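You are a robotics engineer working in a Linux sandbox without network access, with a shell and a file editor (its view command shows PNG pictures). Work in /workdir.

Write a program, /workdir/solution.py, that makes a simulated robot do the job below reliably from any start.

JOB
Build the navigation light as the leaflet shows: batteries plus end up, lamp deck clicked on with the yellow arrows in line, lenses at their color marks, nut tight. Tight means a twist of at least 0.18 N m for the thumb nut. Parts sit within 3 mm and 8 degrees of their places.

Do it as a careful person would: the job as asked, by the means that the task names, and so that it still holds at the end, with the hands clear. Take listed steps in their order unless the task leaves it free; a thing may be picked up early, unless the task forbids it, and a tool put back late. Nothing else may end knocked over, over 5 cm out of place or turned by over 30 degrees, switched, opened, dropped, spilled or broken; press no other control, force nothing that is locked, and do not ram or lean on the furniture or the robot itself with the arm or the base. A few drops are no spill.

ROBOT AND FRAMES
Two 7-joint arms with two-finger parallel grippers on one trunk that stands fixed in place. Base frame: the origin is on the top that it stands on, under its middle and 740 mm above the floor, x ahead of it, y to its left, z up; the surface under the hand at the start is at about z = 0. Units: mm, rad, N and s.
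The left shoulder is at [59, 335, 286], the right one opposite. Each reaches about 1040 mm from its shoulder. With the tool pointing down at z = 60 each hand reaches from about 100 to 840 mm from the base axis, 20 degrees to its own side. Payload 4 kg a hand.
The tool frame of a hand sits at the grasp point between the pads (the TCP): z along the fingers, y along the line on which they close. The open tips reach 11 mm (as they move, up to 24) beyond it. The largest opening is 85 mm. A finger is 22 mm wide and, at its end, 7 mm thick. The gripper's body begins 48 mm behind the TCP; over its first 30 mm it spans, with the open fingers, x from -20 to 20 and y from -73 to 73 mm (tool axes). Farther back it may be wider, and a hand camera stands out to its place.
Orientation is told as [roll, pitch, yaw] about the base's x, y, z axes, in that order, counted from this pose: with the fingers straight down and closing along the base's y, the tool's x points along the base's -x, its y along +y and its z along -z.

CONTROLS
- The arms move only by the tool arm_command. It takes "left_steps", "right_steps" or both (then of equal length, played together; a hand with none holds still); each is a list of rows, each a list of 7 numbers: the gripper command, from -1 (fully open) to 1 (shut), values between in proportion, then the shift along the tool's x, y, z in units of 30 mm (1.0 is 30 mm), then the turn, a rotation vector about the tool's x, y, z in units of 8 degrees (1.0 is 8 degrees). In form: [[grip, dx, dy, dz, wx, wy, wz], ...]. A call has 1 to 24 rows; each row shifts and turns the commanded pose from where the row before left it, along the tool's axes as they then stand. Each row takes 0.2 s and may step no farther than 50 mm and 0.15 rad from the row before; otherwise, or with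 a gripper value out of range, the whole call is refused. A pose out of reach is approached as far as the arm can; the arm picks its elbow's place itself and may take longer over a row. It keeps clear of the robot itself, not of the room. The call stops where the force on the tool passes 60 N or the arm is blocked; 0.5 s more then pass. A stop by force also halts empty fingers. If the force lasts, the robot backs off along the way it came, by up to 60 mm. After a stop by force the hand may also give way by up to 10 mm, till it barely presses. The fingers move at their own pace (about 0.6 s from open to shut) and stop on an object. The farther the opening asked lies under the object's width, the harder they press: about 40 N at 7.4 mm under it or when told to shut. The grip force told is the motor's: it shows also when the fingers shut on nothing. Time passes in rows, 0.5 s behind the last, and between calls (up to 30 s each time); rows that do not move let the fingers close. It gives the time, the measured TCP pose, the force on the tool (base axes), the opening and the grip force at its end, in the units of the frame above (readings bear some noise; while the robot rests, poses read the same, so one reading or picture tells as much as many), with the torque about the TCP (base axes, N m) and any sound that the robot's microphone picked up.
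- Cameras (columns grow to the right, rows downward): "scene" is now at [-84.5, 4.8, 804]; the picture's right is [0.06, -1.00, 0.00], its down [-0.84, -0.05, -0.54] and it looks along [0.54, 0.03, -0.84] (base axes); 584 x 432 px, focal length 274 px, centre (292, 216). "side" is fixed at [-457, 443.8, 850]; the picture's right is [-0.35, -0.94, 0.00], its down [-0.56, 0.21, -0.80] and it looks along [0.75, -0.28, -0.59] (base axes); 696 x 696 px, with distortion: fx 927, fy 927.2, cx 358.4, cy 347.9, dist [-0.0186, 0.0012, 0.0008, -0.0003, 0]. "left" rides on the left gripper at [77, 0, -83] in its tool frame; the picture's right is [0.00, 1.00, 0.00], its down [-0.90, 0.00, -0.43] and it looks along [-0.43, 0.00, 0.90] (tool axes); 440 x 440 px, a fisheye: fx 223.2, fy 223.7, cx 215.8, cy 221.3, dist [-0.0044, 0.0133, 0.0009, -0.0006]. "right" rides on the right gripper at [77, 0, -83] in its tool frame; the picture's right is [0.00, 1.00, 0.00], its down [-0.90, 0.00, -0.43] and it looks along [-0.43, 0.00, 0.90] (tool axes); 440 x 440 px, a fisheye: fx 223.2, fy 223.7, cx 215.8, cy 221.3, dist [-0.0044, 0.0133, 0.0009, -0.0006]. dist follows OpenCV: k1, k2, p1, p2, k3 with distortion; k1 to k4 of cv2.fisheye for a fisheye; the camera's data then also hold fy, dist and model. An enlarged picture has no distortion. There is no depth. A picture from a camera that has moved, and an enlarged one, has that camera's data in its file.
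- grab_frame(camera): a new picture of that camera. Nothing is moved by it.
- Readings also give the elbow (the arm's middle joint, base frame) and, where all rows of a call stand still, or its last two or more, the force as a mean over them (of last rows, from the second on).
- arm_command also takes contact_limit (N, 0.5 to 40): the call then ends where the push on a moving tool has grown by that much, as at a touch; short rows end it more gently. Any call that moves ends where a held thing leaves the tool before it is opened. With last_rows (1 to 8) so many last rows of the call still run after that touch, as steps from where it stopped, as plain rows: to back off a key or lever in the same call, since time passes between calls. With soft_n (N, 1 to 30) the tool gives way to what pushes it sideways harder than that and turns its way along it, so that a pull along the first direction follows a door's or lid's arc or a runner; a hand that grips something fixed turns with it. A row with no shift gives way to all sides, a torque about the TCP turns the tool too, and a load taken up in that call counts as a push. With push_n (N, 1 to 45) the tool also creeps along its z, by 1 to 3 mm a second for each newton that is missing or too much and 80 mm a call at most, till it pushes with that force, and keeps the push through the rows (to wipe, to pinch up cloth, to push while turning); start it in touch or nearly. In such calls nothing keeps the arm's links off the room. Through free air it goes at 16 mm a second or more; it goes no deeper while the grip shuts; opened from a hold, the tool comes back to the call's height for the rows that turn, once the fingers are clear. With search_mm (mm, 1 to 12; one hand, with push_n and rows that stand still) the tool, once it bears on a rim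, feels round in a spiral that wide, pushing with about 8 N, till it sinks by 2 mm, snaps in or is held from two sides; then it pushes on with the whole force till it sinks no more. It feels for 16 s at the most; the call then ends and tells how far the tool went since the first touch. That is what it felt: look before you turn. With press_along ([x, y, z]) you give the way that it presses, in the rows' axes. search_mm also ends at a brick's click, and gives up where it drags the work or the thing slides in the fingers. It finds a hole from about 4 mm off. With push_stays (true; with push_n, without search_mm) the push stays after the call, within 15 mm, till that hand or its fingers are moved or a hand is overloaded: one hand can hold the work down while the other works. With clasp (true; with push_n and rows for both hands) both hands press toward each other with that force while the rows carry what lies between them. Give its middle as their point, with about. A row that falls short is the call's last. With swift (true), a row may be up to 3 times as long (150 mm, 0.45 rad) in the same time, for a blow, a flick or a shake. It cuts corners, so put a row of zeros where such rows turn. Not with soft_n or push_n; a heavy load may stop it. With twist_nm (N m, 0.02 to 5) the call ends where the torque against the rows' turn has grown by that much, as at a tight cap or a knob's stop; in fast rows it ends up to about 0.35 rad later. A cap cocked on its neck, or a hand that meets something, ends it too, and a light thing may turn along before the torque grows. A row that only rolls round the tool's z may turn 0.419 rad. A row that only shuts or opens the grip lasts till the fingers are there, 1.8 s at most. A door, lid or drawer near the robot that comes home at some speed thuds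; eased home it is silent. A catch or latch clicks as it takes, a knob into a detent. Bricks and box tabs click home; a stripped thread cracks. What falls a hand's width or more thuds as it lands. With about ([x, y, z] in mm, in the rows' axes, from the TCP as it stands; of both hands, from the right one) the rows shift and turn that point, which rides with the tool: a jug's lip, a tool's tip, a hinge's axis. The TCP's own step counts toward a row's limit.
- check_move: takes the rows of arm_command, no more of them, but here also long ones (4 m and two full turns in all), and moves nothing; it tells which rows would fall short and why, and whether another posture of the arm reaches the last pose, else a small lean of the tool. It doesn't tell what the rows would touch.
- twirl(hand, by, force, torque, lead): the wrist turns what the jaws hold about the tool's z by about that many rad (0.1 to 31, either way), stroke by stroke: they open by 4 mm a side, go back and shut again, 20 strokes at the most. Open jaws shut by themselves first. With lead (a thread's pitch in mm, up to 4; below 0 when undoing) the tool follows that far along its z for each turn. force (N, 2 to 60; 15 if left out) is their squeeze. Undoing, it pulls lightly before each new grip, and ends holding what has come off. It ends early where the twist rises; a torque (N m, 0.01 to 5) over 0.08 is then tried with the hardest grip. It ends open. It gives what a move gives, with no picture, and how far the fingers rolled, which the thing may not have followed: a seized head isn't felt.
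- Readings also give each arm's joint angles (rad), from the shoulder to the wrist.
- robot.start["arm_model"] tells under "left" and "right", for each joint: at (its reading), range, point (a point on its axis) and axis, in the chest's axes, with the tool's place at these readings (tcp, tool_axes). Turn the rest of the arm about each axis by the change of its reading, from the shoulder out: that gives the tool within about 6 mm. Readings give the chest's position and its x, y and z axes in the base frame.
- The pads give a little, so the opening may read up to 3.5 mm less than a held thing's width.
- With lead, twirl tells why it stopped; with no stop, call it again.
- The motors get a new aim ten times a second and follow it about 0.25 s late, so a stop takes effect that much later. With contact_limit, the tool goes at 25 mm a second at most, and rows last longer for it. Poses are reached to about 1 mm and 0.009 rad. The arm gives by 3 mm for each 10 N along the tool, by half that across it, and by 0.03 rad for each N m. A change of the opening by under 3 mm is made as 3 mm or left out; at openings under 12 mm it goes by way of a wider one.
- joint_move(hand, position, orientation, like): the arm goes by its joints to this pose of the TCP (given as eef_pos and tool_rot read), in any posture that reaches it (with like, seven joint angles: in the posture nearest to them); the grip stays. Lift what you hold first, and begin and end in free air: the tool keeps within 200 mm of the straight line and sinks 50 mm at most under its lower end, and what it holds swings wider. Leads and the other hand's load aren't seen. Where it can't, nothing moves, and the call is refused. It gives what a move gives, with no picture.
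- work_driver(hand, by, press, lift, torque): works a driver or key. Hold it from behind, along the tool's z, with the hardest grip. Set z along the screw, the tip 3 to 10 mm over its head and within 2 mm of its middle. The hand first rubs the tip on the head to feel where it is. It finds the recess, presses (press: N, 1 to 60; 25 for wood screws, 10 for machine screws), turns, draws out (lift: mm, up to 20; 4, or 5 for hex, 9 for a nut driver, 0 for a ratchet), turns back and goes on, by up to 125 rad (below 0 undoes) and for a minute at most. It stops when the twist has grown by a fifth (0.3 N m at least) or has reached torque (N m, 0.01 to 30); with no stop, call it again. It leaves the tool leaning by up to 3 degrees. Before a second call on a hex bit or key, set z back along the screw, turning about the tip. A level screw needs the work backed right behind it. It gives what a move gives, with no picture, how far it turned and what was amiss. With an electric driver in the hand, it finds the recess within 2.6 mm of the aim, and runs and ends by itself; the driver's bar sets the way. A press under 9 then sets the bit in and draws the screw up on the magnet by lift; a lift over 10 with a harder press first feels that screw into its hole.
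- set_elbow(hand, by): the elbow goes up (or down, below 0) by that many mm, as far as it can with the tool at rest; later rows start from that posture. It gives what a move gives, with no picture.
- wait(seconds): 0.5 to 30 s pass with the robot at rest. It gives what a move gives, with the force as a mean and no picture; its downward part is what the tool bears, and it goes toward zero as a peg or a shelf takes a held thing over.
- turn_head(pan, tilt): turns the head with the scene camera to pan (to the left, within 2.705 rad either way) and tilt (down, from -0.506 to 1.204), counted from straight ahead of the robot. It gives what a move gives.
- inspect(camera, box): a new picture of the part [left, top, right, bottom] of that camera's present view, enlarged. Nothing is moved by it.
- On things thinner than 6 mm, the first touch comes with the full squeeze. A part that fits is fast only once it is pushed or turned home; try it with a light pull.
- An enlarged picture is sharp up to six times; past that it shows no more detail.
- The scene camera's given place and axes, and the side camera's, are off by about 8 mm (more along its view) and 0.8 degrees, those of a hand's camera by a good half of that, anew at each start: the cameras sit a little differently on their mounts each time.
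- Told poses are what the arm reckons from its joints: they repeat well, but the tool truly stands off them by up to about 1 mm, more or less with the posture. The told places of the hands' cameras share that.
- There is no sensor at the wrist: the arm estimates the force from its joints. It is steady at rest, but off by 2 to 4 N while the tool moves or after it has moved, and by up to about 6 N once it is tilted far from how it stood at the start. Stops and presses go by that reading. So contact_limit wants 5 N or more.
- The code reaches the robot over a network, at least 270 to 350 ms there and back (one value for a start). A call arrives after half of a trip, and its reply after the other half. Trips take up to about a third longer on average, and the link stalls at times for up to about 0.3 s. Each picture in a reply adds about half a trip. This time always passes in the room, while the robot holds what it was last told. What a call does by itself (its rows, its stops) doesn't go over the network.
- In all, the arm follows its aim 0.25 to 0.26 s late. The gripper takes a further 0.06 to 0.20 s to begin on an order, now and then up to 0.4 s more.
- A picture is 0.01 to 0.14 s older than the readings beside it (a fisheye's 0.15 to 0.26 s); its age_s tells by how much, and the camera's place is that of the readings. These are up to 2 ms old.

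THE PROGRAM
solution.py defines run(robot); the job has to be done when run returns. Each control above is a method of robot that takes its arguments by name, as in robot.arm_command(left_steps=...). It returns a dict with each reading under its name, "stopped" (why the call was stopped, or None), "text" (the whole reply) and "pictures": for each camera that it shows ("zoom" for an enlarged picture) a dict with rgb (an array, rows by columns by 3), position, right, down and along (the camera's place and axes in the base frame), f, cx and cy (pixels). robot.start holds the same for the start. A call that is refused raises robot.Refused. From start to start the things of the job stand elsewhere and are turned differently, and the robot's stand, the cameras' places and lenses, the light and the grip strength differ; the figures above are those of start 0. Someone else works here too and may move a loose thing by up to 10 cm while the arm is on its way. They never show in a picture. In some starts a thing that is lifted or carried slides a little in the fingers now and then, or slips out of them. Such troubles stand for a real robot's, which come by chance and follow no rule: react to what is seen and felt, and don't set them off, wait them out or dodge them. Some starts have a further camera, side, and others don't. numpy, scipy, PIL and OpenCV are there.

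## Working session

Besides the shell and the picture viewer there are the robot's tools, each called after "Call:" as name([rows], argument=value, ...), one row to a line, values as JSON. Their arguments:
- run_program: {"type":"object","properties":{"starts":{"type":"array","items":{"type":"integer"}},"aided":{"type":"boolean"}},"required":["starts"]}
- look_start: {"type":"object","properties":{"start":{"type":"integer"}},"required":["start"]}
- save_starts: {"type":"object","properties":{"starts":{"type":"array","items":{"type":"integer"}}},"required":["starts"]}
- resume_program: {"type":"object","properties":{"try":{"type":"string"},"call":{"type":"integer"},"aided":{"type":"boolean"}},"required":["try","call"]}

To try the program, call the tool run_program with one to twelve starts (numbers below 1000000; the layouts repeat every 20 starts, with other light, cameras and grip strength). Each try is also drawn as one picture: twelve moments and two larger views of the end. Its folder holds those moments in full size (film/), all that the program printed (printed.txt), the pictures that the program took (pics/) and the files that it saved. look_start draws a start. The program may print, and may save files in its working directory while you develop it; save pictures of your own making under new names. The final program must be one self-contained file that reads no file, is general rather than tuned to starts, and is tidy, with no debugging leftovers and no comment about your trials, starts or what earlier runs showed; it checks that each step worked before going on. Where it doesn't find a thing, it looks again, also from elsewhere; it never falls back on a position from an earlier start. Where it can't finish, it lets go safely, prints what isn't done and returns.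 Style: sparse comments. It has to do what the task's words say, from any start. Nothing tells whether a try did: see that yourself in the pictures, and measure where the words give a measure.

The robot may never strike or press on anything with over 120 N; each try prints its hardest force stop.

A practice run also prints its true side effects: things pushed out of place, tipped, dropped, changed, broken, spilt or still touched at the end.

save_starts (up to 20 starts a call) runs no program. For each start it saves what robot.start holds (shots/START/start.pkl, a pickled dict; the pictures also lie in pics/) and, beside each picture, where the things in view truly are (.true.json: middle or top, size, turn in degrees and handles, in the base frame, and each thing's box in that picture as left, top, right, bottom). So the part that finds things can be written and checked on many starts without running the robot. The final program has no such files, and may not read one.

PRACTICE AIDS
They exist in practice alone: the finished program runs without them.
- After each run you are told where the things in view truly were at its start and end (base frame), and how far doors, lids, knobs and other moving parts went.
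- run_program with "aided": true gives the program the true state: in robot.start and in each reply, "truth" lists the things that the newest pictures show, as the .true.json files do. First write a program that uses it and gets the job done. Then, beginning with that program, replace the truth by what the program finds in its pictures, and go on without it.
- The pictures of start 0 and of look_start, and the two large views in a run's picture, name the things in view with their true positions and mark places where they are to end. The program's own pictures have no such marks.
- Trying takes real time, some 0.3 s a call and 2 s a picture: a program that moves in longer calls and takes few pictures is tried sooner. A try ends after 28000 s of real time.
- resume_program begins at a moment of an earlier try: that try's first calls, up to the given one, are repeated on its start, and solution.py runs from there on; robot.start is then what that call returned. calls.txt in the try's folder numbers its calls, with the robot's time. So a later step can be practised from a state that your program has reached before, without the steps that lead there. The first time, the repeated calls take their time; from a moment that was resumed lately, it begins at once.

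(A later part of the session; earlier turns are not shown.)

Call:
run_program(starts=[100,101,102,103,104,105,106,107,108,109,110,111])

```text
start 100: the program ran to its end; ended at 1107 s after 537 calls; force stops 0; side effects: none; picture: runs/042_start100/film.png
truly, at the start (base frame, mm): light base middle [557.0, 161.0, 22.0], turned 114.0 degrees; battery middle [396.0, 3.0, 25.0], turned -11.0 degrees; battery middle [756.0, -29.0, 25.0], turned 156.0 degrees; battery middle [524.0, 8.0, 25.0], turned 29.0 degrees; battery middle [686.0, 19.0, 25.0], turned 74.0 degrees; seal ring middle [701.0, 159.0, 4.0], turned -117.0 degrees; lamp ring middle [362.0, 139.0, 10.0], turned 105.0 degrees; lens segment middle [755.0, -111.0, 18.0], turned -101.0 degrees; lens segment middle [554.0, -134.0, 18.0], turned -154.0 degrees; lens segment middle [627.0, -164.0, 18.0], turned -112.0 degrees; lid middle [466.0, -116.0, 8.0], turned 13.0 degrees; lamp deck middle [223.0, 103.0, 32.0], turned 115.0 degrees; thumb nut middle [235.0, -69.0, 8.0], turned 94.0 degrees; navigation light leaflet middle [479.0, -318.0, 133.0], turned 178.0 degrees; cell block middle [618.0, -70.0, 9.0], turned -180.0 degrees
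truly, at the end (base frame, mm): light base middle [556.0, 161.0, 22.0], turned 115.0 degrees; battery middle [570.0, 156.0, 43.0], turned -71.0 degrees; battery middle [544.0, 166.0, 43.0], turned -56.0 degrees; battery middle [552.0, 149.0, 43.0], turned 19.0 degrees; battery middle [561.0, 174.0, 43.0], turned 24.0 degrees; seal ring middle [556.0, 161.0, 28.0], turned -88.0 degrees; lamp ring middle [557.0, 162.0, 90.0], turned 88.0 degrees; lens segment middle [553.0, 141.0, 92.0], turned -100.0 degrees; lens segment middle [539.0, 173.0, 92.0], turned 148.0 degrees; lens segment middle [574.0, 169.0, 92.0], turned 24.0 degrees; lid middle [557.0, 161.0, 116.0], turned 55.0 degrees; lamp deck middle [556.0, 161.0, 84.0], turned 115.0 degrees; thumb nut middle [556.0, 161.0, 131.0], turned 76.0 degrees

start 101: the program ran to its end; ended at 1010 s after 466 calls; force stops 0; side effects: none; picture: runs/042_start101/film.png
truly, at the start (base frame, mm): light base middle [123.0, 55.0, 22.0], turned 2.0 degrees; battery middle [280.0, 10.0, 25.0], turned -66.0 degrees; battery middle [171.0, 257.0, 25.0], turned 42.0 degrees; battery middle [430.0, 40.0, 25.0], turned 90.0 degrees; battery middle [231.0, 430.0, 25.0], turned -85.0 degrees; seal ring middle [306.0, -70.0, 4.0], turned -85.0 degrees; lamp ring middle [433.0, 81.0, 10.0], turned 122.0 degrees; lens segment middle [317.0, 80.0, 18.0], turned -129.0 degrees; lens segment middle [245.0, 178.0, 18.0], turned 68.0 degrees; lens segment middle [334.0, 388.0, 18.0], turned -56.0 degrees; lid middle [71.0, -221.0, 8.0], turned 92.0 degrees; lamp deck middle [168.0, -109.0, 32.0], turned 136.0 degrees; thumb nut middle [317.0, -144.0, 8.0], turned 42.0 degrees; navigation light leaflet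 middle [580.0, 107.0, 133.0], turned -92.0 degrees; cell block middle [320.0, 218.0, 9.0], turned -90.0 degrees
truly, at the end (base frame, mm): light base middle [419.0, -241.0, 22.0], turned 11.0 degrees; battery middle [411.0, -253.0, 43.0], turned -141.0 degrees; battery middle [407.0, -234.0, 43.0], turned 166.0 degrees; battery middle [427.0, -230.0, 43.0], turned 87.0 degrees; battery middle [430.0, -249.0, 43.0], turned -99.0 degrees; seal ring middle [419.0, -241.0, 28.0], turned -162.0 degrees; lamp ring middle [419.0, -241.0, 90.0], turned 40.0 degrees; lens segment middle [400.0, -233.0, 92.0], turned 158.0 degrees; lens segment middle [434.0, -226.0, 92.0], turned 43.0 degrees; lens segment middle [423.0, -260.0, 92.0], turned -80.0 degrees; lid middle [420.0, -241.0, 116.0], turned 180.0 degrees; lamp deck middle [419.0, -241.0, 84.0], turned 11.0 degrees; thumb nut middle [419.0, -241.0, 131.0], turned 11.0 degrees

start 102: the program ran to its end; ended at 450 s after 254 calls; force stops 0; side effects: none; picture: runs/042_start102/film.png
truly, at the start (base frame, mm): light base middle [284.0, 115.0, 22.0], turned -40.0 degrees; battery middle [272.0, 216.0, 25.0], turned -79.0 degrees; battery middle [544.0, 392.0, 25.0], turned -130.0 degrees; battery middle [360.0, -2.0, 25.0], turned -171.0 degrees; battery middle [255.0, -87.0, 25.0], turned 13.0 degrees; seal ring middle [444.0, -13.0, 4.0], turned 73.0 degrees; lamp ring middle [296.0, -11.0, 10.0], turned -86.0 degrees; lens segment middle [496.0, 73.0, 18.0], turned 127.0 degrees; lens segment middle [530.0, 223.0, 18.0], turned 37.0 degrees; lens segment middle [490.0, 291.0, 18.0], turned -69.0 degrees; lid middle [285.0, -175.0, 8.0], turned 19.0 degrees; lamp deck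 middle [167.0, -182.0, 32.0], turned -36.0 degrees; thumb nut middle [426.0, -258.0, 8.0], turned -48.0 degrees; navigation light leaflet middle [651.0, -92.0, 133.0], turned -92.0 degrees; cell block middle [420.0, 168.0, 9.0], turned -90.0 degrees
truly, at the end (base frame, mm): light base middle [284.0, 115.0, 22.0], turned -40.0 degrees; battery middle [283.0, 129.0, 43.0], turned -105.0 degrees; battery middle [383.0, -97.0, 7.0], turned -154.0 degrees; battery middle [285.0, 102.0, 43.0], turned -136.0 degrees; battery middle [298.0, 116.0, 43.0], turned -40.0 degrees; seal ring middle [444.0, -13.0, 4.0], turned 73.0 degrees; lamp ring middle [296.0, -11.0, 10.0], turned -86.0 degrees; lens segment middle [496.0, 73.0, 18.0], turned 127.0 degrees; lens segment middle [530.0, 223.0, 18.0], turned 37.0 degrees; lens segment middle [490.0, 291.0, 18.0], turned -69.0 degrees; lid middle [285.0, -175.0, 8.0], turned 19.0 degrees; lamp deck middle [167.0, -182.0, 32.0], turned -36.0 degrees; thumb nut middle [426.0, -258.0, 8.0], turned -48.0 degrees
Not built in: battery, seal ring, lamp deck, lamp ring, white lens, green lens, red lens, lid, thumb nut. Why: the battery slipped out of the hand.

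start 103: the program ran to its end; ended at 911 s after 425 calls; force stops 0; side effects: none; picture: runs/042_start103/film.png
truly, at the start (base frame, mm): light base middle [147.0, 126.0, 22.0], turned 9.0 degrees; battery middle [235.0, 95.0, 25.0], turned -178.0 degrees; battery middle [257.0, 195.0, 25.0], turned 89.0 degrees; battery middle [226.0, 261.0, 25.0], turned 170.0 degrees; battery middle [233.0, 145.0, 25.0], turned -115.0 degrees; seal ring middle [198.0, 399.0, 4.0], turned -7.0 degrees; lamp ring middle [59.0, -144.0, 10.0], turned -42.0 degrees; lens segment middle [356.0, 47.0, 18.0], turned -166.0 degrees; lens segment middle [307.0, 2.0, 18.0], turned -159.0 degrees; lens segment middle [480.0, 304.0, 18.0], turned -46.0 degrees; lid middle [267.0, -257.0, 8.0], turned 149.0 degrees; lamp deck middle [169.0, -98.0, 32.0], turned 5.0 degrees; thumb nut middle [353.0, -110.0, 8.0], turned 14.0 degrees; navigation light leaflet middle [567.0, 7.0, 133.0], turned -89.0 degrees; cell block middle [320.0, 218.0, 9.0], turned -90.0 degrees
truly, at the end (base frame, mm): light base middle [153.0, 119.0, 22.0], turned -31.0 degrees; battery middle [140.0, 116.0, 43.0], turned 155.0 degrees; battery middle [156.0, 106.0, 43.0], turned -7.0 degrees; battery middle [150.0, 133.0, 43.0], turned 93.0 degrees; battery middle [167.0, 122.0, 43.0], turned 158.0 degrees; seal ring middle [153.0, 119.0, 28.0], turned -87.0 degrees; lamp ring middle [154.0, 119.0, 90.0], turned -62.0 degrees; lens segment middle [145.0, 138.0, 92.0], turned 114.0 degrees; lens segment middle [175.0, 119.0, 92.0], turned 4.0 degrees; lens segment middle [144.0, 102.0, 92.0], turned -120.0 degrees; lid middle [153.0, 119.0, 116.0], turned 89.0 degrees; lamp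 deck middle [153.0, 119.0, 84.0], turned -31.0 degrees; thumb nut middle [153.0, 119.0, 131.0], turned -150.0 degrees

start 104: the program ran to its end; ended at 876 s after 419 calls; force stops 0; side effects: none; picture: runs/042_start104/film.png
truly, at the start (base frame, mm): light base middle [340.0, 55.0, 22.0], turned 86.0 degrees; battery middle [307.0, 413.0, 25.0], turned 79.0 degrees; battery middle [299.0, -45.0, 25.0], turned -102.0 degrees; battery middle [212.0, 102.0, 25.0], turned 0.0 degrees; battery middle [280.0, 344.0, 25.0], turned 154.0 degrees; seal ring middle [279.0, 248.0, 4.0], turned -101.0 degrees; lamp ring middle [249.0, 24.0, 10.0], turned 172.0 degrees; lens segment middle [418.0, 350.0, 18.0], turned -30.0 degrees; lens segment middle [205.0, 321.0, 18.0], turned 39.0 degrees; lens segment middle [137.0, 177.0, 18.0], turned 118.0 degrees; lid middle [320.0, -268.0, 8.0], turned 70.0 degrees; lamp deck middle [199.0, -93.0, 32.0], turned -140.0 degrees; thumb nut middle [390.0, -151.0, 8.0], turned 98.0 degrees; navigation light leaflet middle [599.0, 165.0, 133.0], turned -90.0 degrees; cell block middle [370.0, 218.0, 9.0], turned -90.0 degrees
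truly, at the end (base frame, mm): light base middle [337.0, 57.0, 22.0], turned 85.0 degrees; battery middle [346.0, 46.0, 43.0], turned -33.0 degrees; battery middle [348.0, 65.0, 43.0], turned -142.0 degrees; battery middle [327.0, 48.0, 43.0], turned -22.0 degrees; battery middle [329.0, 67.0, 43.0], turned 24.0 degrees; seal ring middle [337.0, 57.0, 28.0], turned -126.0 degrees; lamp ring middle [338.0, 57.0, 90.0], turned 148.0 degrees; lens segment middle [324.0, 41.0, 92.0], turned -131.0 degrees; lens segment middle [328.0, 76.0, 92.0], turned 119.0 degrees; lens segment middle [357.0, 55.0, 92.0], turned -6.0 degrees; lid middle [337.0, 57.0, 116.0], turned 123.0 degrees; lamp deck middle [337.0, 57.0, 84.0], turned 85.0 degrees; thumb nut middle [337.0, 57.0, 131.0], turned 62.0 degrees

start 105: the program ran to its end; ended at 967 s after 455 calls; force stops 0; side effects: none; picture: runs/042_start105/film.png
truly, at the start (base frame, mm): light base middle [211.0, -100.0, 22.0], turned 93.0 degrees; battery middle [205.0, 169.0, 25.0], turned 127.0 degrees; battery middle [276.0, 223.0, 25.0], turned -7.0 degrees; battery middle [118.0, 120.0, 25.0], turned -132.0 degrees; battery middle [330.0, -3.0, 25.0], turned -17.0 degrees; seal ring middle [54.0, -154.0, 4.0], turned 176.0 degrees; lamp ring middle [312.0, -381.0, 10.0], turned 69.0 degrees; lens segment middle [110.0, 50.0, 18.0], turned -61.0 degrees; lens segment middle [307.0, -159.0, 18.0], turned 64.0 degrees; lens segment middle [193.0, 2.0, 18.0], turned 85.0 degrees; lid middle [203.0, -370.0, 8.0], turned 157.0 degrees; lamp deck middle [182.0, -206.0, 32.0], turned 164.0 degrees; thumb nut middle [225.0, -491.0, 8.0], turned -144.0 degrees; navigation light leaflet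 middle [470.0, -178.0, 133.0], turned -88.0 degrees; cell block middle [270.0, 68.0, 9.0], turned -90.0 degrees
truly, at the end (base frame, mm): light base middle [217.0, -103.0, 22.0], turned 89.0 degrees; battery middle [227.0, -93.0, 43.0], turned -27.0 degrees; battery middle [208.0, -112.0, 43.0], turned -140.0 degrees; battery middle [226.0, -112.0, 43.0], turned -137.0 degrees; battery middle [208.0, -93.0, 43.0], turned -41.0 degrees; seal ring middle [217.0, -102.0, 28.0], turned -176.0 degrees; lamp ring middle [217.0, -103.0, 90.0], turned 68.0 degrees; lens segment middle [204.0, -120.0, 92.0], turned -127.0 degrees; lens segment middle [206.0, -85.0, 92.0], turned 121.0 degrees; lens segment middle [237.0, -104.0, 92.0], turned -3.0 degrees; lid middle [217.0, -103.0, 116.0], turned 71.0 degrees; lamp deck middle [217.0, -103.0, 84.0], turned 89.0 degrees; thumb nut middle [217.0, -103.0, 131.0], turned 40.0 degrees

start 106: the program ran to its end; ended at 945 s after 433 calls; force stops 0; side effects: none; picture: runs/042_start106/film.png
truly, at the start (base frame, mm): light base middle [337.0, -116.0, 22.0], turned 80.0 degrees; battery middle [492.0, -126.0, 25.0], turned -110.0 degrees; battery middle [492.0, 174.0, 25.0], turned -9.0 degrees; battery middle [315.0, 155.0, 25.0], turned -99.0 degrees; battery middle [318.0, -237.0, 25.0], turned -126.0 degrees; seal ring middle [243.0, 77.0, 4.0], turned 8.0 degrees; lamp ring middle [141.0, -248.0, 10.0], turned -175.0 degrees; lens segment middle [227.0, 243.0, 18.0], turned 62.0 degrees; lens segment middle [465.0, 39.0, 18.0], turned -80.0 degrees; lens segment middle [95.0, 249.0, 18.0], turned -54.0 degrees; lid middle [416.0, -348.0, 8.0], turned -177.0 degrees; lamp deck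 middle [144.0, -160.0, 32.0], turned 158.0 degrees; thumb nut middle [232.0, -382.0, 8.0], turned 70.0 degrees; cell block middle [370.0, 118.0, 9.0], turned -90.0 degrees; navigation light leaflet middle [625.0, -91.0, 133.0], turned -89.0 degrees
truly, at the end (base frame, mm): light base middle [334.0, -120.0, 22.0], turned 58.0 degrees; battery middle [337.0, -133.0, 43.0], turned -127.0 degrees; battery middle [321.0, -124.0, 43.0], turned -56.0 degrees; battery middle [347.0, -116.0, 43.0], turned 95.0 degrees; battery middle [331.0, -107.0, 43.0], turned -102.0 degrees; seal ring middle [333.0, -121.0, 28.0], turned -17.0 degrees; lamp ring middle [334.0, -121.0, 90.0], turned -167.0 degrees; lens segment middle [315.0, -129.0, 92.0], turned -155.0 degrees; lens segment middle [334.0, -99.0, 92.0], turned 93.0 degrees; lens segment middle [350.0, -130.0, 92.0], turned -33.0 degrees; lid middle [333.0, -119.0, 116.0], turned -146.0 degrees; lamp deck middle [334.0, -120.0, 84.0], turned 59.0 degrees; thumb nut middle [334.0, -120.0, 132.0], turned 25.0 degrees

start 107: the program ran to its end; ended at 886 s after 407 calls; force stops 0; side effects: none; picture: runs/042_start107/film.png
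truly, at the start (base frame, mm): light base middle [317.0, 42.0, 22.0], turned 87.0 degrees; battery middle [364.0, 434.0, 25.0], turned -17.0 degrees; battery middle [434.0, 20.0, 25.0], turned 26.0 degrees; battery middle [483.0, 344.0, 25.0], turned 12.0 degrees; battery middle [194.0, 89.0, 25.0], turned 107.0 degrees; seal ring middle [222.0, 216.0, 4.0], turned -58.0 degrees; lamp ring middle [276.0, -334.0, 10.0], turned 146.0 degrees; lens segment middle [221.0, 29.0, 18.0], turned 52.0 degrees; lens segment middle [455.0, 134.0, 18.0], turned 59.0 degrees; lens segment middle [93.0, 110.0, 18.0], turned 160.0 degrees; lid middle [297.0, -88.0, 8.0], turned 33.0 degrees; lamp deck middle [147.0, -67.0, 32.0], turned -45.0 degrees; thumb nut middle [374.0, -196.0, 8.0], turned -86.0 degrees; cell block middle [370.0, 218.0, 9.0], turned -90.0 degrees; navigation light leaflet middle [601.0, 26.0, 133.0], turned -90.0 degrees
truly, at the end (base frame, mm): light base middle [315.0, 51.0, 22.0], turned 77.0 degrees; battery middle [323.0, 39.0, 43.0], turned -34.0 degrees; battery middle [303.0, 44.0, 43.0], turned -2.0 degrees; battery middle [308.0, 62.0, 43.0], turned 175.0 degrees; battery middle [327.0, 59.0, 43.0], turned 80.0 degrees; seal ring middle [315.0, 52.0, 28.0], turned -69.0 degrees; lamp ring middle [315.0, 52.0, 90.0], turned 157.0 degrees; lens segment middle [300.0, 36.0, 92.0], turned -137.0 degrees; lens segment middle [308.0, 71.0, 92.0], turned 111.0 degrees; lens segment middle [334.0, 47.0, 92.0], turned -14.0 degrees; lid middle [315.0, 51.0, 116.0], turned 57.0 degrees; lamp deck middle [315.0, 51.0, 84.0], turned 78.0 degrees; thumb nut middle [315.0, 51.0, 131.0], turned -125.0 degrees

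start 108: the program ran to its end; ended at 837 s after 396 calls; force stops 0; side effects: none; picture: runs/042_start108/film.png
truly, at the start (base frame, mm): light base middle [340.0, -183.0, 22.0], turned 167.0 degrees; battery middle [458.0, -71.0, 25.0], turned -93.0 degrees; battery middle [311.0, 160.0, 25.0], turned 106.0 degrees; battery middle [374.0, -80.0, 25.0], turned 18.0 degrees; battery middle [249.0, -11.0, 25.0], turned -105.0 degrees; seal ring middle [186.0, 234.0, 4.0], turned -7.0 degrees; lamp ring middle [430.0, -237.0, 10.0], turned -179.0 degrees; lens segment middle [212.0, -67.0, 18.0], turned 85.0 degrees; lens segment middle [147.0, -8.0, 18.0], turned -107.0 degrees; lens segment middle [292.0, 69.0, 18.0], turned 14.0 degrees; lid middle [433.0, -309.0, 8.0], turned -89.0 degrees; lamp deck middle [184.0, -186.0, 32.0], turned 164.0 degrees; thumb nut middle [307.0, -368.0, 8.0], turned 140.0 degrees; cell block middle [370.0, 68.0, 9.0], turned -90.0 degrees; navigation light leaflet middle [624.0, -24.0, 133.0], turned -91.0 degrees
truly, at the end (base frame, mm): light base middle [347.0, -178.0, 22.0], turned 155.0 degrees; battery middle [352.0, -190.0, 43.0], turned -80.0 degrees; battery middle [335.0, -182.0, 43.0], turned 68.0 degrees; battery middle [342.0, -164.0, 43.0], turned 49.0 degrees; battery middle [360.0, -173.0, 43.0], turned 96.0 degrees; seal ring middle [347.0, -178.0, 28.0], turned -101.0 degrees; lamp ring middle [347.0, -178.0, 90.0], turned -171.0 degrees; lens segment middle [357.0, -196.0, 92.0], turned -59.0 degrees; lens segment middle [325.0, -180.0, 92.0], turned -173.0 degrees; lens segment middle [355.0, -160.0, 92.0], turned 65.0 degrees; lid middle [347.0, -177.0, 116.0], turned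 -86.0 degrees; lamp deck middle [347.0, -178.0, 84.0], turned 155.0 degrees; thumb nut middle [347.0, -178.0, 131.0], turned 65.0 degrees

start 109: the program ran to its end; ended at 985 s after 462 calls; force stops 0; side effects: none; picture: runs/042_start109/film.png
truly, at the start (base frame, mm): light base middle [379.0, 75.0, 22.0], turned 91.0 degrees; battery middle [334.0, 155.0, 25.0], turned -97.0 degrees; battery middle [463.0, 159.0, 25.0], turned 157.0 degrees; battery middle [194.0, 458.0, 25.0], turned 136.0 degrees; battery middle [490.0, -49.0, 25.0], turned -95.0 degrees; seal ring middle [336.0, -76.0, 4.0], turned 98.0 degrees; lamp ring middle [435.0, -35.0, 10.0], turned -23.0 degrees; lens segment middle [289.0, 387.0, 18.0], turned 51.0 degrees; lens segment middle [283.0, 251.0, 18.0], turned -123.0 degrees; lens segment middle [445.0, 488.0, 18.0], turned -1.0 degrees; lid middle [437.0, -119.0, 8.0], turned -76.0 degrees; lamp deck middle [220.0, 29.0, 32.0], turned -134.0 degrees; thumb nut middle [515.0, -161.0, 8.0], turned -99.0 degrees; navigation light leaflet middle [627.0, 167.0, 133.0], turned -87.0 degrees; cell block middle [420.0, 268.0, 9.0], turned -90.0 degrees
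truly, at the end (base frame, mm): light base middle [377.0, 80.0, 22.0], turned 89.0 degrees; battery middle [386.0, 70.0, 43.0], turned 138.0 degrees; battery middle [387.0, 89.0, 43.0], turned 161.0 degrees; battery middle [368.0, 89.0, 43.0], turned 110.0 degrees; battery middle [367.0, 70.0, 43.0], turned -71.0 degrees; seal ring middle [378.0, 80.0, 28.0], turned 95.0 degrees; lamp ring middle [377.0, 80.0, 90.0], turned -23.0 degrees; lens segment middle [366.0, 62.0, 92.0], turned -124.0 degrees; lens segment middle [366.0, 97.0, 92.0], turned 124.0 degrees; lens segment middle [396.0, 80.0, 92.0], turned 0.0 degrees; lid middle [377.0, 81.0, 116.0], turned -78.0 degrees; lamp deck middle [377.0, 80.0, 84.0], turned 90.0 degrees; thumb nut middle [377.0, 80.0, 132.0], turned -59.0 degrees

start 110: the program ran to its end; ended at 878 s after 404 calls; force stops 0; side effects: none; picture: runs/042_start110/film.png
truly, at the start (base frame, mm): light base middle [264.0, -151.0, 22.0], turned -68.0 degrees; battery middle [407.0, 444.0, 25.0], turned 7.0 degrees; battery middle [299.0, 286.0, 25.0], turned -149.0 degrees; battery middle [385.0, -11.0, 25.0], turned -89.0 degrees; battery middle [435.0, 97.0, 25.0], turned -23.0 degrees; seal ring middle [224.0, 286.0, 4.0], turned 152.0 degrees; lamp ring middle [323.0, 196.0, 10.0], turned -115.0 degrees; lens segment middle [370.0, 135.0, 18.0], turned 51.0 degrees; lens segment middle [479.0, 191.0, 18.0], turned -164.0 degrees; lens segment middle [334.0, 446.0, 18.0], turned 131.0 degrees; lid middle [488.0, 17.0, 8.0], turned -29.0 degrees; lamp deck middle [251.0, 29.0, 32.0], turned -96.0 degrees; thumb nut middle [393.0, 27.0, 8.0], turned 98.0 degrees; cell block middle [420.0, 268.0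, 9.0], turned -90.0 degrees; navigation light leaflet middle [661.0, 63.0, 133.0], turned -88.0 degrees
truly, at the end (base frame, mm): light base middle [264.0, -152.0, 22.0], turned -70.0 degrees; battery middle [258.0, -164.0, 43.0], turned -88.0 degrees; battery middle [270.0, -140.0, 43.0], turned 56.0 degrees; battery middle [276.0, -158.0, 43.0], turned -52.0 degrees; battery middle [251.0, -147.0, 43.0], turned -71.0 degrees; seal ring middle [265.0, -151.0, 28.0], turned -169.0 degrees; lamp ring middle [264.0, -152.0, 90.0], turned -121.0 degrees; lens segment middle [269.0, -132.0, 92.0], turned 74.0 degrees; lens segment middle [281.0, -165.0, 92.0], turned -37.0 degrees; lens segment middle [245.0, -158.0, 92.0], turned -163.0 degrees; lid middle [264.0, -152.0, 116.0], turned -94.0 degrees; lamp deck middle [264.0, -152.0, 84.0], turned -71.0 degrees; thumb nut middle [264.0, -152.0, 131.0], turned -45.0 degrees

start 111: the program ran to its end; ended at 857 s after 410 calls; force stops 0; side effects: none; picture: runs/042_start111/film.png
truly, at the start (base frame, mm): light base middle [332.0, -7.0, 22.0], turned -63.0 degrees; battery middle [234.0, 137.0, 25.0], turned -172.0 degrees; battery middle [229.0, 12.0, 25.0], turned 112.0 degrees; battery middle [188.0, 181.0, 25.0], turned -49.0 degrees; battery middle [336.0, -109.0, 25.0], turned 163.0 degrees; seal ring middle [486.0, 329.0, 4.0], turned 65.0 degrees; lamp ring middle [401.0, -103.0, 10.0], turned -21.0 degrees; lens segment middle [407.0, 249.0, 18.0], turned 45.0 degrees; lens segment middle [144.0, -24.0, 18.0], turned -109.0 degrees; lens segment middle [160.0, 306.0, 18.0], turned 108.0 degrees; lid middle [260.0, -135.0, 8.0], turned 47.0 degrees; lamp deck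 middle [123.0, -134.0, 32.0], turned -37.0 degrees; thumb nut middle [253.0, -293.0, 8.0], turned 160.0 degrees; navigation light leaflet middle [553.0, 18.0, 133.0], turned -87.0 degrees; cell block middle [320.0, 168.0, 9.0], turned -90.0 degrees
truly, at the end (base frame, mm): light base middle [333.0, -5.0, 22.0], turned -63.0 degrees; battery middle [346.0, -9.0, 43.0], turned 90.0 degrees; battery middle [338.0, 9.0, 43.0], turned 104.0 degrees; battery middle [321.0, 0.0, 43.0], turned -87.0 degrees; battery middle [329.0, -17.0, 43.0], turned 155.0 degrees; seal ring middle [334.0, -5.0, 28.0], turned 10.0 degrees; lamp ring middle [334.0, -5.0, 90.0], turned -14.0 degrees; lens segment middle [337.0, 16.0, 92.0], turned 83.0 degrees; lens segment middle [352.0, -16.0, 92.0], turned -31.0 degrees; lens segment middle [316.0, -14.0, 92.0], turned -153.0 degrees; lid middle [333.0, -4.0, 116.0], turned 32.0 degrees; lamp deck middle [333.0, -5.0, 84.0], turned -63.0 degrees; thumb nut middle [333.0, -5.0, 131.0], turned 136.0 degrees
```

```bash
cd /workdir; ls runs | tail -20; python dev/sum.py 042 | cut -c1-220 | head -150
```

```text
038_start46
038_start48
038_start55
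038_start57
038_start58
039_start55
040_start55
041_start25
042_start100
042_start101
042_start102
042_start103
042_start104
042_start105
042_start106
042_start107
042_start108
042_start109
042_start110
042_start111
== 042_start100 END 1106.5 1459 215 
  #111 pick battery left False cost 0.97 tool (746.2 -22.7 55.2|y160.0 t18.0) goal (340.0 0.0 0.0|y0.0 t0.0)
  #121 stopped (left hand): the held thing left the tool; the commanded pose is now the measured one stopped (left hand): the held thing 
  #121 SETBACK the battery slipped out of the hand
  #121 search battery [585.53 -30.43  97.  ]
  #122 pick battery left False cost 4.53 tool (493.3 -70.0 23.2|y-92.4 t0.0) goal (361.7 -12.5 6.9|y150.0 t90.0)
  #130 SETBACK the fingers met something over the battery
  #130 pick battery left False cost 4.54 tool (494.1 -70.5 23.2|y-92.7 t0.0) goal (365.0 -0.0 6.9|y180.0 t90.0)
  #135 SETBACK the fingers met something over the battery
  #135 pick battery left False cost 4.46 tool (493.9 -70.6 23.2|y-92.7 t0.0) goal (365.0 -0.0 6.9|y180.0 t90.0)
  #147 pick battery left False cost 3.86 tool (312.1 -0.0 23.5|y-0.0 t45.0) goal (340.0 0.0 0.0|y0.0 t0.0)
  #149 search battery [340.     0.     6.94]
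  #153 pick battery left False cost 3.70 tool (311.9 -0.3 23.5|y-0.3 t45.0) goal (340.0 0.0 0.0|y0.0 t0.0)
  #215 stopped in row 3 (left hand): the held thing left the tool; the commanded pose is now the measured one 
  #223 pick lamp deck left False cost 2.12 tool (211.0 93.9 34.2|y-162.4 t46.5) goal (355.0 0.0 0.0|y0.0 t0.0)
  #227 search lamp deck [232.38 100.66  31.75]
  #229 pick lamp deck left False cost 2.12 tool (200.2 95.6 34.2|y-163.0 t46.5) goal (355.0 0.0 0.0|y0.0 t0.0)
  #233 search lamp deck [221.68 102.18  31.75]
  #235 pick lamp deck left False cost 2.12 tool (200.2 95.8 34.2|y-162.3 t46.5) goal (355.0 0.0 0.0|y0.0 t0.0)
  #297 pick white lens left False cost 0.96 tool (620.4 -159.8 45.2|y157.6 t18.0) goal (349.7 16.7 0.0|y-120.0 t0.0)
  #319 stopped in row 4 (left hand): the held thing left the tool; the commanded pose is now the measured one 
  #319 SETBACK the white lens slipped out of the hand
  #319 search white lens [339.8   -0.57  19.5 ]
  #320 pick white lens left False cost 3.30 tool (339.9 -7.8 29.5|y-114.0 t45.0) goal (330.3 -16.7 0.0|y60.0 t0.0)
  #367 stopped (left hand): the held thing left the tool; the commanded pose is now the measured one heard: thud | stopped (left hand): t
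  #367 heard: thud 
  #367 SETBACK the green lens slipped out of the hand
  #367 search green lens [553.33 -15.65  89.6 ]
  #393 pick red lens left False cost 1.71 tool (738.2 -104.7 44.3|y-11.4 t35.0) goal (329.3 18.6 0.0|y-60.0 t0.0)
  #466 stopped in row 4 (left hand): the held thing left the tool; the commanded pose is now the measured one 
  #466 SETBACK the thumb nut slipped out of the hand
  #466 search thumb nut [234.37 -69.52  10.1 ]
  seal ['q0.91 z33.2 t7.5', 'q0.89 z33.4 t6.0', 'q1.02 z24.8 t1.7', 'snap@-1.9'] 
  nut h6.1 h6.1 2.3 2.3 1.33 0.33 0.61 0.18 
  conf .93 .99 .79 .67 .76 .44 .79 .60 .61 .77 .75 
  low ['#149 battery 0.37', '#157 battery 0.36', '#227 lamp deck 0.46', '#233 lamp deck 0.49', '#239 lamp deck 0.48']
== 042_start101 END 1009.9 1453 214 
  #51 pick base right False cost 0.91 tool (126.5 57.5 48.4|y-148.0 t15.0) goal (415.0 -240.0 0.0|y109.2 t0.0)
  #141 pick battery right False cost 1.21 tool (236.0 423.2 55.2|y-80.0 t18.0) goal (235.0 30.0 0.0|y0.0 t0.0)
  #195 pick lamp deck right False cost 2.10 tool (151.9 -123.5 30.8|y8.5 t60.5) goal (235.0 -30.0 0.0|y0.0 t0.0)
  #264 pick white lens right False cost 1.13 tool (334.3 378.5 45.2|y-146.3 t18.0) goal (323.3 -20.3 0.0|y-30.0 t0.0)
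  #295 white lens FEEL at 4.3
  #355 pick lid left False cost 1.92 tool (72.8 -219.0 33.4|y-140.0 t15.0) goal (340.0 0.0 0.0|y0.0 t0.0)
  #367 SETBACK the fingers missed the lid
  #367 pick lid left False cost 0.80 tool (74.6 -218.3 33.4|y-140.0 t15.0) goal (340.0 0.0 0.0|y0.0 t0.0)
  #368 search lid [  71.86 -220.56    8.2 ]
  #397 lid FEEL at 3.0
  seal ['q0.91 z24.1 t1.0', 'snap@-0.2'] 
  nut h6.4 h6.3 2.3 2.3 0.31 1.13 0.11 
  conf .94 .87 .84 .58 .80 .43 .82 .63 .65 .77 .75 
  low ['#368 lid 0.00', '#383 base 0.51']
== 042_start102 END 449.9 497 214 Not built in: battery, seal ring, lamp deck, lamp ring, white lens, green lens, red lens, lid, thumb nut. Why: the battery slipped out of the hand.

  #125 stopped (left hand): the held thing left the tool; the commanded pose is now the measured one stopped (left hand): the held thing 
  #125 SETBACK the battery slipped out of the hand
  #125 search battery [350.32 182.39  97.4 ]
  #130 pick battery right False cost 7.05 tool (366.4 193.1 23.5|y135.6 t45.0) goal (387.5 -113.3 6.9|y-60.0 t90.0)
  #162 pick battery right False cost 2.62 tool (389.0 -116.0 23.5|y120.0 t45.0) goal (387.5 -113.3 6.9|y-60.0 t90.0)
  #174 pick battery right False cost 2.62 tool (389.0 -116.0 23.5|y120.0 t45.0) goal (387.5 -113.3 6.9|y-60.0 t90.0)
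  #186 pick battery right False cost 2.62 tool (389.0 -116.0 23.5|y120.0 t45.0) goal (387.5 -113.3 6.9|y-60.0 t90.0)
  #198 pick battery right False cost 2.62 tool (389.0 -116.0 23.5|y120.0 t45.0) goal (387.5 -113.3 6.9|y-60.0 t90.0)
  #210 pick battery right False cost 2.62 tool (389.0 -116.0 23.5|y120.0 t45.0) goal (387.5 -113.3 6.9|y-60.0 t90.0)
  #222 pick battery right False cost 2.62 tool (389.0 -116.0 23.5|y120.0 t45.0) goal (387.5 -113.3 6.9|y-60.0 t90.0)
  #234 pick battery right False cost 2.62 tool (389.0 -116.0 23.5|y120.0 t45.0) goal (387.5 -113.3 6.9|y-60.0 t90.0)
  #246 pick battery right False cost 2.62 tool (389.0 -116.0 23.5|y120.0 t45.0) goal (387.5 -113.3 6.9|y-60.0 t90.0)
  #253 stopped (right hand): the held thing left the tool; the commanded pose is now the measured one stopped (right hand): the held thin
  #253 SETBACK the battery slipped out of the hand
  #253 GAVE UP the battery slipped out of the hand
  seal [] 
  nut  
  conf .90 .89 .81 
  low []
== 042_start103 END 910.7 1337 215 
  #168 pick lamp deck left False cost 4.83 tool (174.6 -75.9 37.1|y73.9 t39.2) goal (220.0 -105.0 0.0|y0.0 t0.0)
  #208 pick lamp ring left True cost 2.55 tool (61.4 -147.6 31.0|y-40.0 t0.0) goal (146.3 126.1 81.2|y98.8 t0.0)
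  #268 stopped (right hand): the held thing left the tool; the commanded pose is now the measured one stopped (right hand): the held thin
  #268 SETBACK the green lens slipped out of the hand
  #268 search green lens [306.86   1.56  89.5 ]
  seal ['q0.98 z32.7 t7.9', 'q1.04 z24.3 t0.7', 'snap@0.2'] 
  nut h5.9 h5.9 2.3 2.3 2.29 2.07 0.3 0.38 0.46 
  conf .90 .84 .88 .63 .76 .39 .69 .54 .53 .74 .75 
  low ['#338 base 0.56']
== 042_start104 END 876.0 1275 214 
  #178 pick lamp deck right False cost 2.05 tool (210.8 -109.9 30.8|y151.0 t60.5) goal (250.0 -120.0 0.0|y0.0 t0.0)
  #314 red lens FEEL at 4.7
  seal ['q0.88 z36.5 t14.3', 'q1.00 z24.8 t3.0', 'snap@-0.1'] 
  nut h6.0 h5.9 2.3 2.3 2.3 1.39 0.12 0.28 0.33 
  conf .94 .88 .80 .91 .81 .35 .78 .64 .65 .81 .76 
  low []
== 042_start105 END 966.5 1338 215 
  #190 pick lamp deck left False cost 3.40 tool (169.6 -231.6 40.3|y-114.0 t22.5) goal (399.6 171.1 10.4|y30.0 t20.0)
  #307 pick red lens right True cost 3.59 tool (117.1 52.2 50.3|y-130.8 t0.0) goal (210.9 -98.4 74.6|y-124.8 t0.0)
  #333 pick lid left False cost 1.93 tool (204.8 -371.7 33.4|y-140.0 t15.0) goal (385.0 180.0 0.0|y0.0 t0.0)
  #367 lid FEEL at 25.1
  #370 pick thumb nut left False cost 2.00 tool (229.6 -488.7 26.3|y-120.0 t35.0) goal (370.0 180.0 0.0|y0.0 t0.0)
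  seal ['q0.95 z34.6 t11.6', 'q1.06 z33.1 t8.2', 'q1.07 z24.2 t0.9', 'snap@-1.3'] 
  nut h6.2 h6.2 2.3 2.3 2.11 0.1 0.05 0.05 
  conf .91 .84 .77 .79 .78 .35 .74 .57 .59 .83 .80 
  low []
== 042_start106 END 944.6 1383 214 
  #138 SETBACK the fingers missed the seal ring
  #139 search seal ring [243.15  76.45   4.  ]
  #170 pick lamp deck right False cost 2.11 tool (127.6 -180.4 30.8|y30.4 t60.5) goal (220.0 15.0 0.0|y0.0 t0.0)
  #213 pick lamp ring left True cost 3.87 tool (137.3 -250.4 31.0|y180.0 t0.0) goal (336.9 -116.8 81.2|y169.4 t0.0)
  #237 pick white lens left False cost 3.44 tool (95.1 242.8 30.0|y126.6 t45.0) goal (240.3 -16.7 0.0|y60.0 t0.0)
  #352 pick thumb nut right False cost 1.51 tool (235.4 -385.6 27.2|y180.0 t20.0) goal (280.0 0.0 0.0|y0.0 t0.0)
  seal ['q0.99 z35.9 t12.7', 'q0.90 z24.4 t2.1', 'snap@-0.1'] 
  nut h5.9 h5.9 2.3 2.3 2.29 1.12 0.31 0.06 
  conf .93 .85 .85 .75 .74 .53 .69 .53 .57 .80 .80 
  low ['#139 seal ring 0.04']
== 042_start107 END 885.8 1329 215 
  #159 pick lamp deck left False cost 5.23 tool (168.3 -52.7 37.4|y36.2 t34.5) goal (220.0 -210.0 0.0|y0.0 t0.0)
  seal ['q0.88 z33.1 t10.5', 'q0.83 z24.2 t2.3', 'snap@-0.1'] 
  nut h6.0 h5.9 2.3 2.3 2.29 1.31 0.56 1.38 0.89 0.4 0.47 
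  conf .96 .95 .81 .83 .77 .42 .72 .61 .67 .81 .76 
  low ['#301 base 0.56']
== 042_start108 END 836.5 1253 214 
  #154 pick lamp deck right False cost 2.49 tool (178.4 -207.0 34.1|y87.2 t49.6) goal (235.0 210.0 0.0|y0.0 t0.0)
  #312 pick thumb nut right False cost 1.05 tool (308.6 -363.4 27.2|y60.0 t20.0) goal (265.0 0.0 0.0|y0.0 t0.0)
  #345 thumb nut FEEL at 10.7
  seal ['q0.97 z34.5 t11.4', 'q0.88 z24.7 t2.0', 'snap@-2.2'] 
  nut h10.9 h6.2 2.3 2.3 1.25 0.5 0.05 0.2 
  conf .90 .84 .80 .72 .81 .46 .82 .54 .52 .92 .80 
  low []
== 042_start109 END 985.3 1376 214 
  #45 search battery None
  #159 pick battery left False cost 1.51 tool (198.8 459.6 55.2|y-160.0 t18.0) goal (220.0 -120.0 0.0|y0.0 t0.0)
  #238 pick lamp deck right False cost 3.77 tool (235.6 12.6 37.4|y-51.9 t34.5) goal (280.0 -75.0 0.0|y0.0 t0.0)
  #353 pick red lens left True cost 5.98 tool (295.6 378.0 50.3|y123.5 t0.0) goal (379.8 75.9 74.6|y-122.5 t0.0)
  seal ['q0.91 z33.7 t12.0', 'q0.88 z35.4 t12.7', 'q0.86 z25.0 t3.1', 'snap@0.7'] 
  nut h6.1 h6.1 2.3 2.29 0.77 0.21 0.42 
  conf .93 .75 .85 .72 .82 .38 .74 .67 .61 .77 .79 
  low []
== 042_start110 END 877.6 1254 214 
  #85 battery FEEL at 3.4
  #158 pick lamp deck right False cost 2.60 tool (270.7 24.3 34.1|y6.2 t49.6) goal (250.0 30.0 0.0|y0.0 t0.0)
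  #322 lid FEEL at 22.4
  seal ['q0.82 z24.8 t3.2', 'snap@-0.6'] 
  nut h6.1 h6.1 2.29 2.3 2.29 1.35 0.22 0.46 0.45 
  conf .90 .95 .76 .59 .74 .44 .70 .59 .49 .77 .77 
  low ['#163 lamp deck 0.52', '#314 base 0.56']
== 042_start111 END 857.3 1224 214 
  #149 pick lamp deck left False cost 3.23 tool (144.7 -111.9 40.3|y-135.2 t22.5) goal (385.0 -282.2 10.4|y-90.0 t20.0)
  #215 pick white lens right False cost 3.14 tool (167.1 310.5 45.2|y-162.0 t18.0) goal (203.3 50.3 0.0|y30.0 t0.0)
  seal ['q0.98 z24.7 t1.9', 'snap@-2.0'] 
  nut h5.7 h5.7 2.3 2.3 2.3 1.9 0.58 0.37 0.06 
  conf .82 .92 .79 .54 .78 .50 .76 .58 .55 .80 .73 
  low []
```

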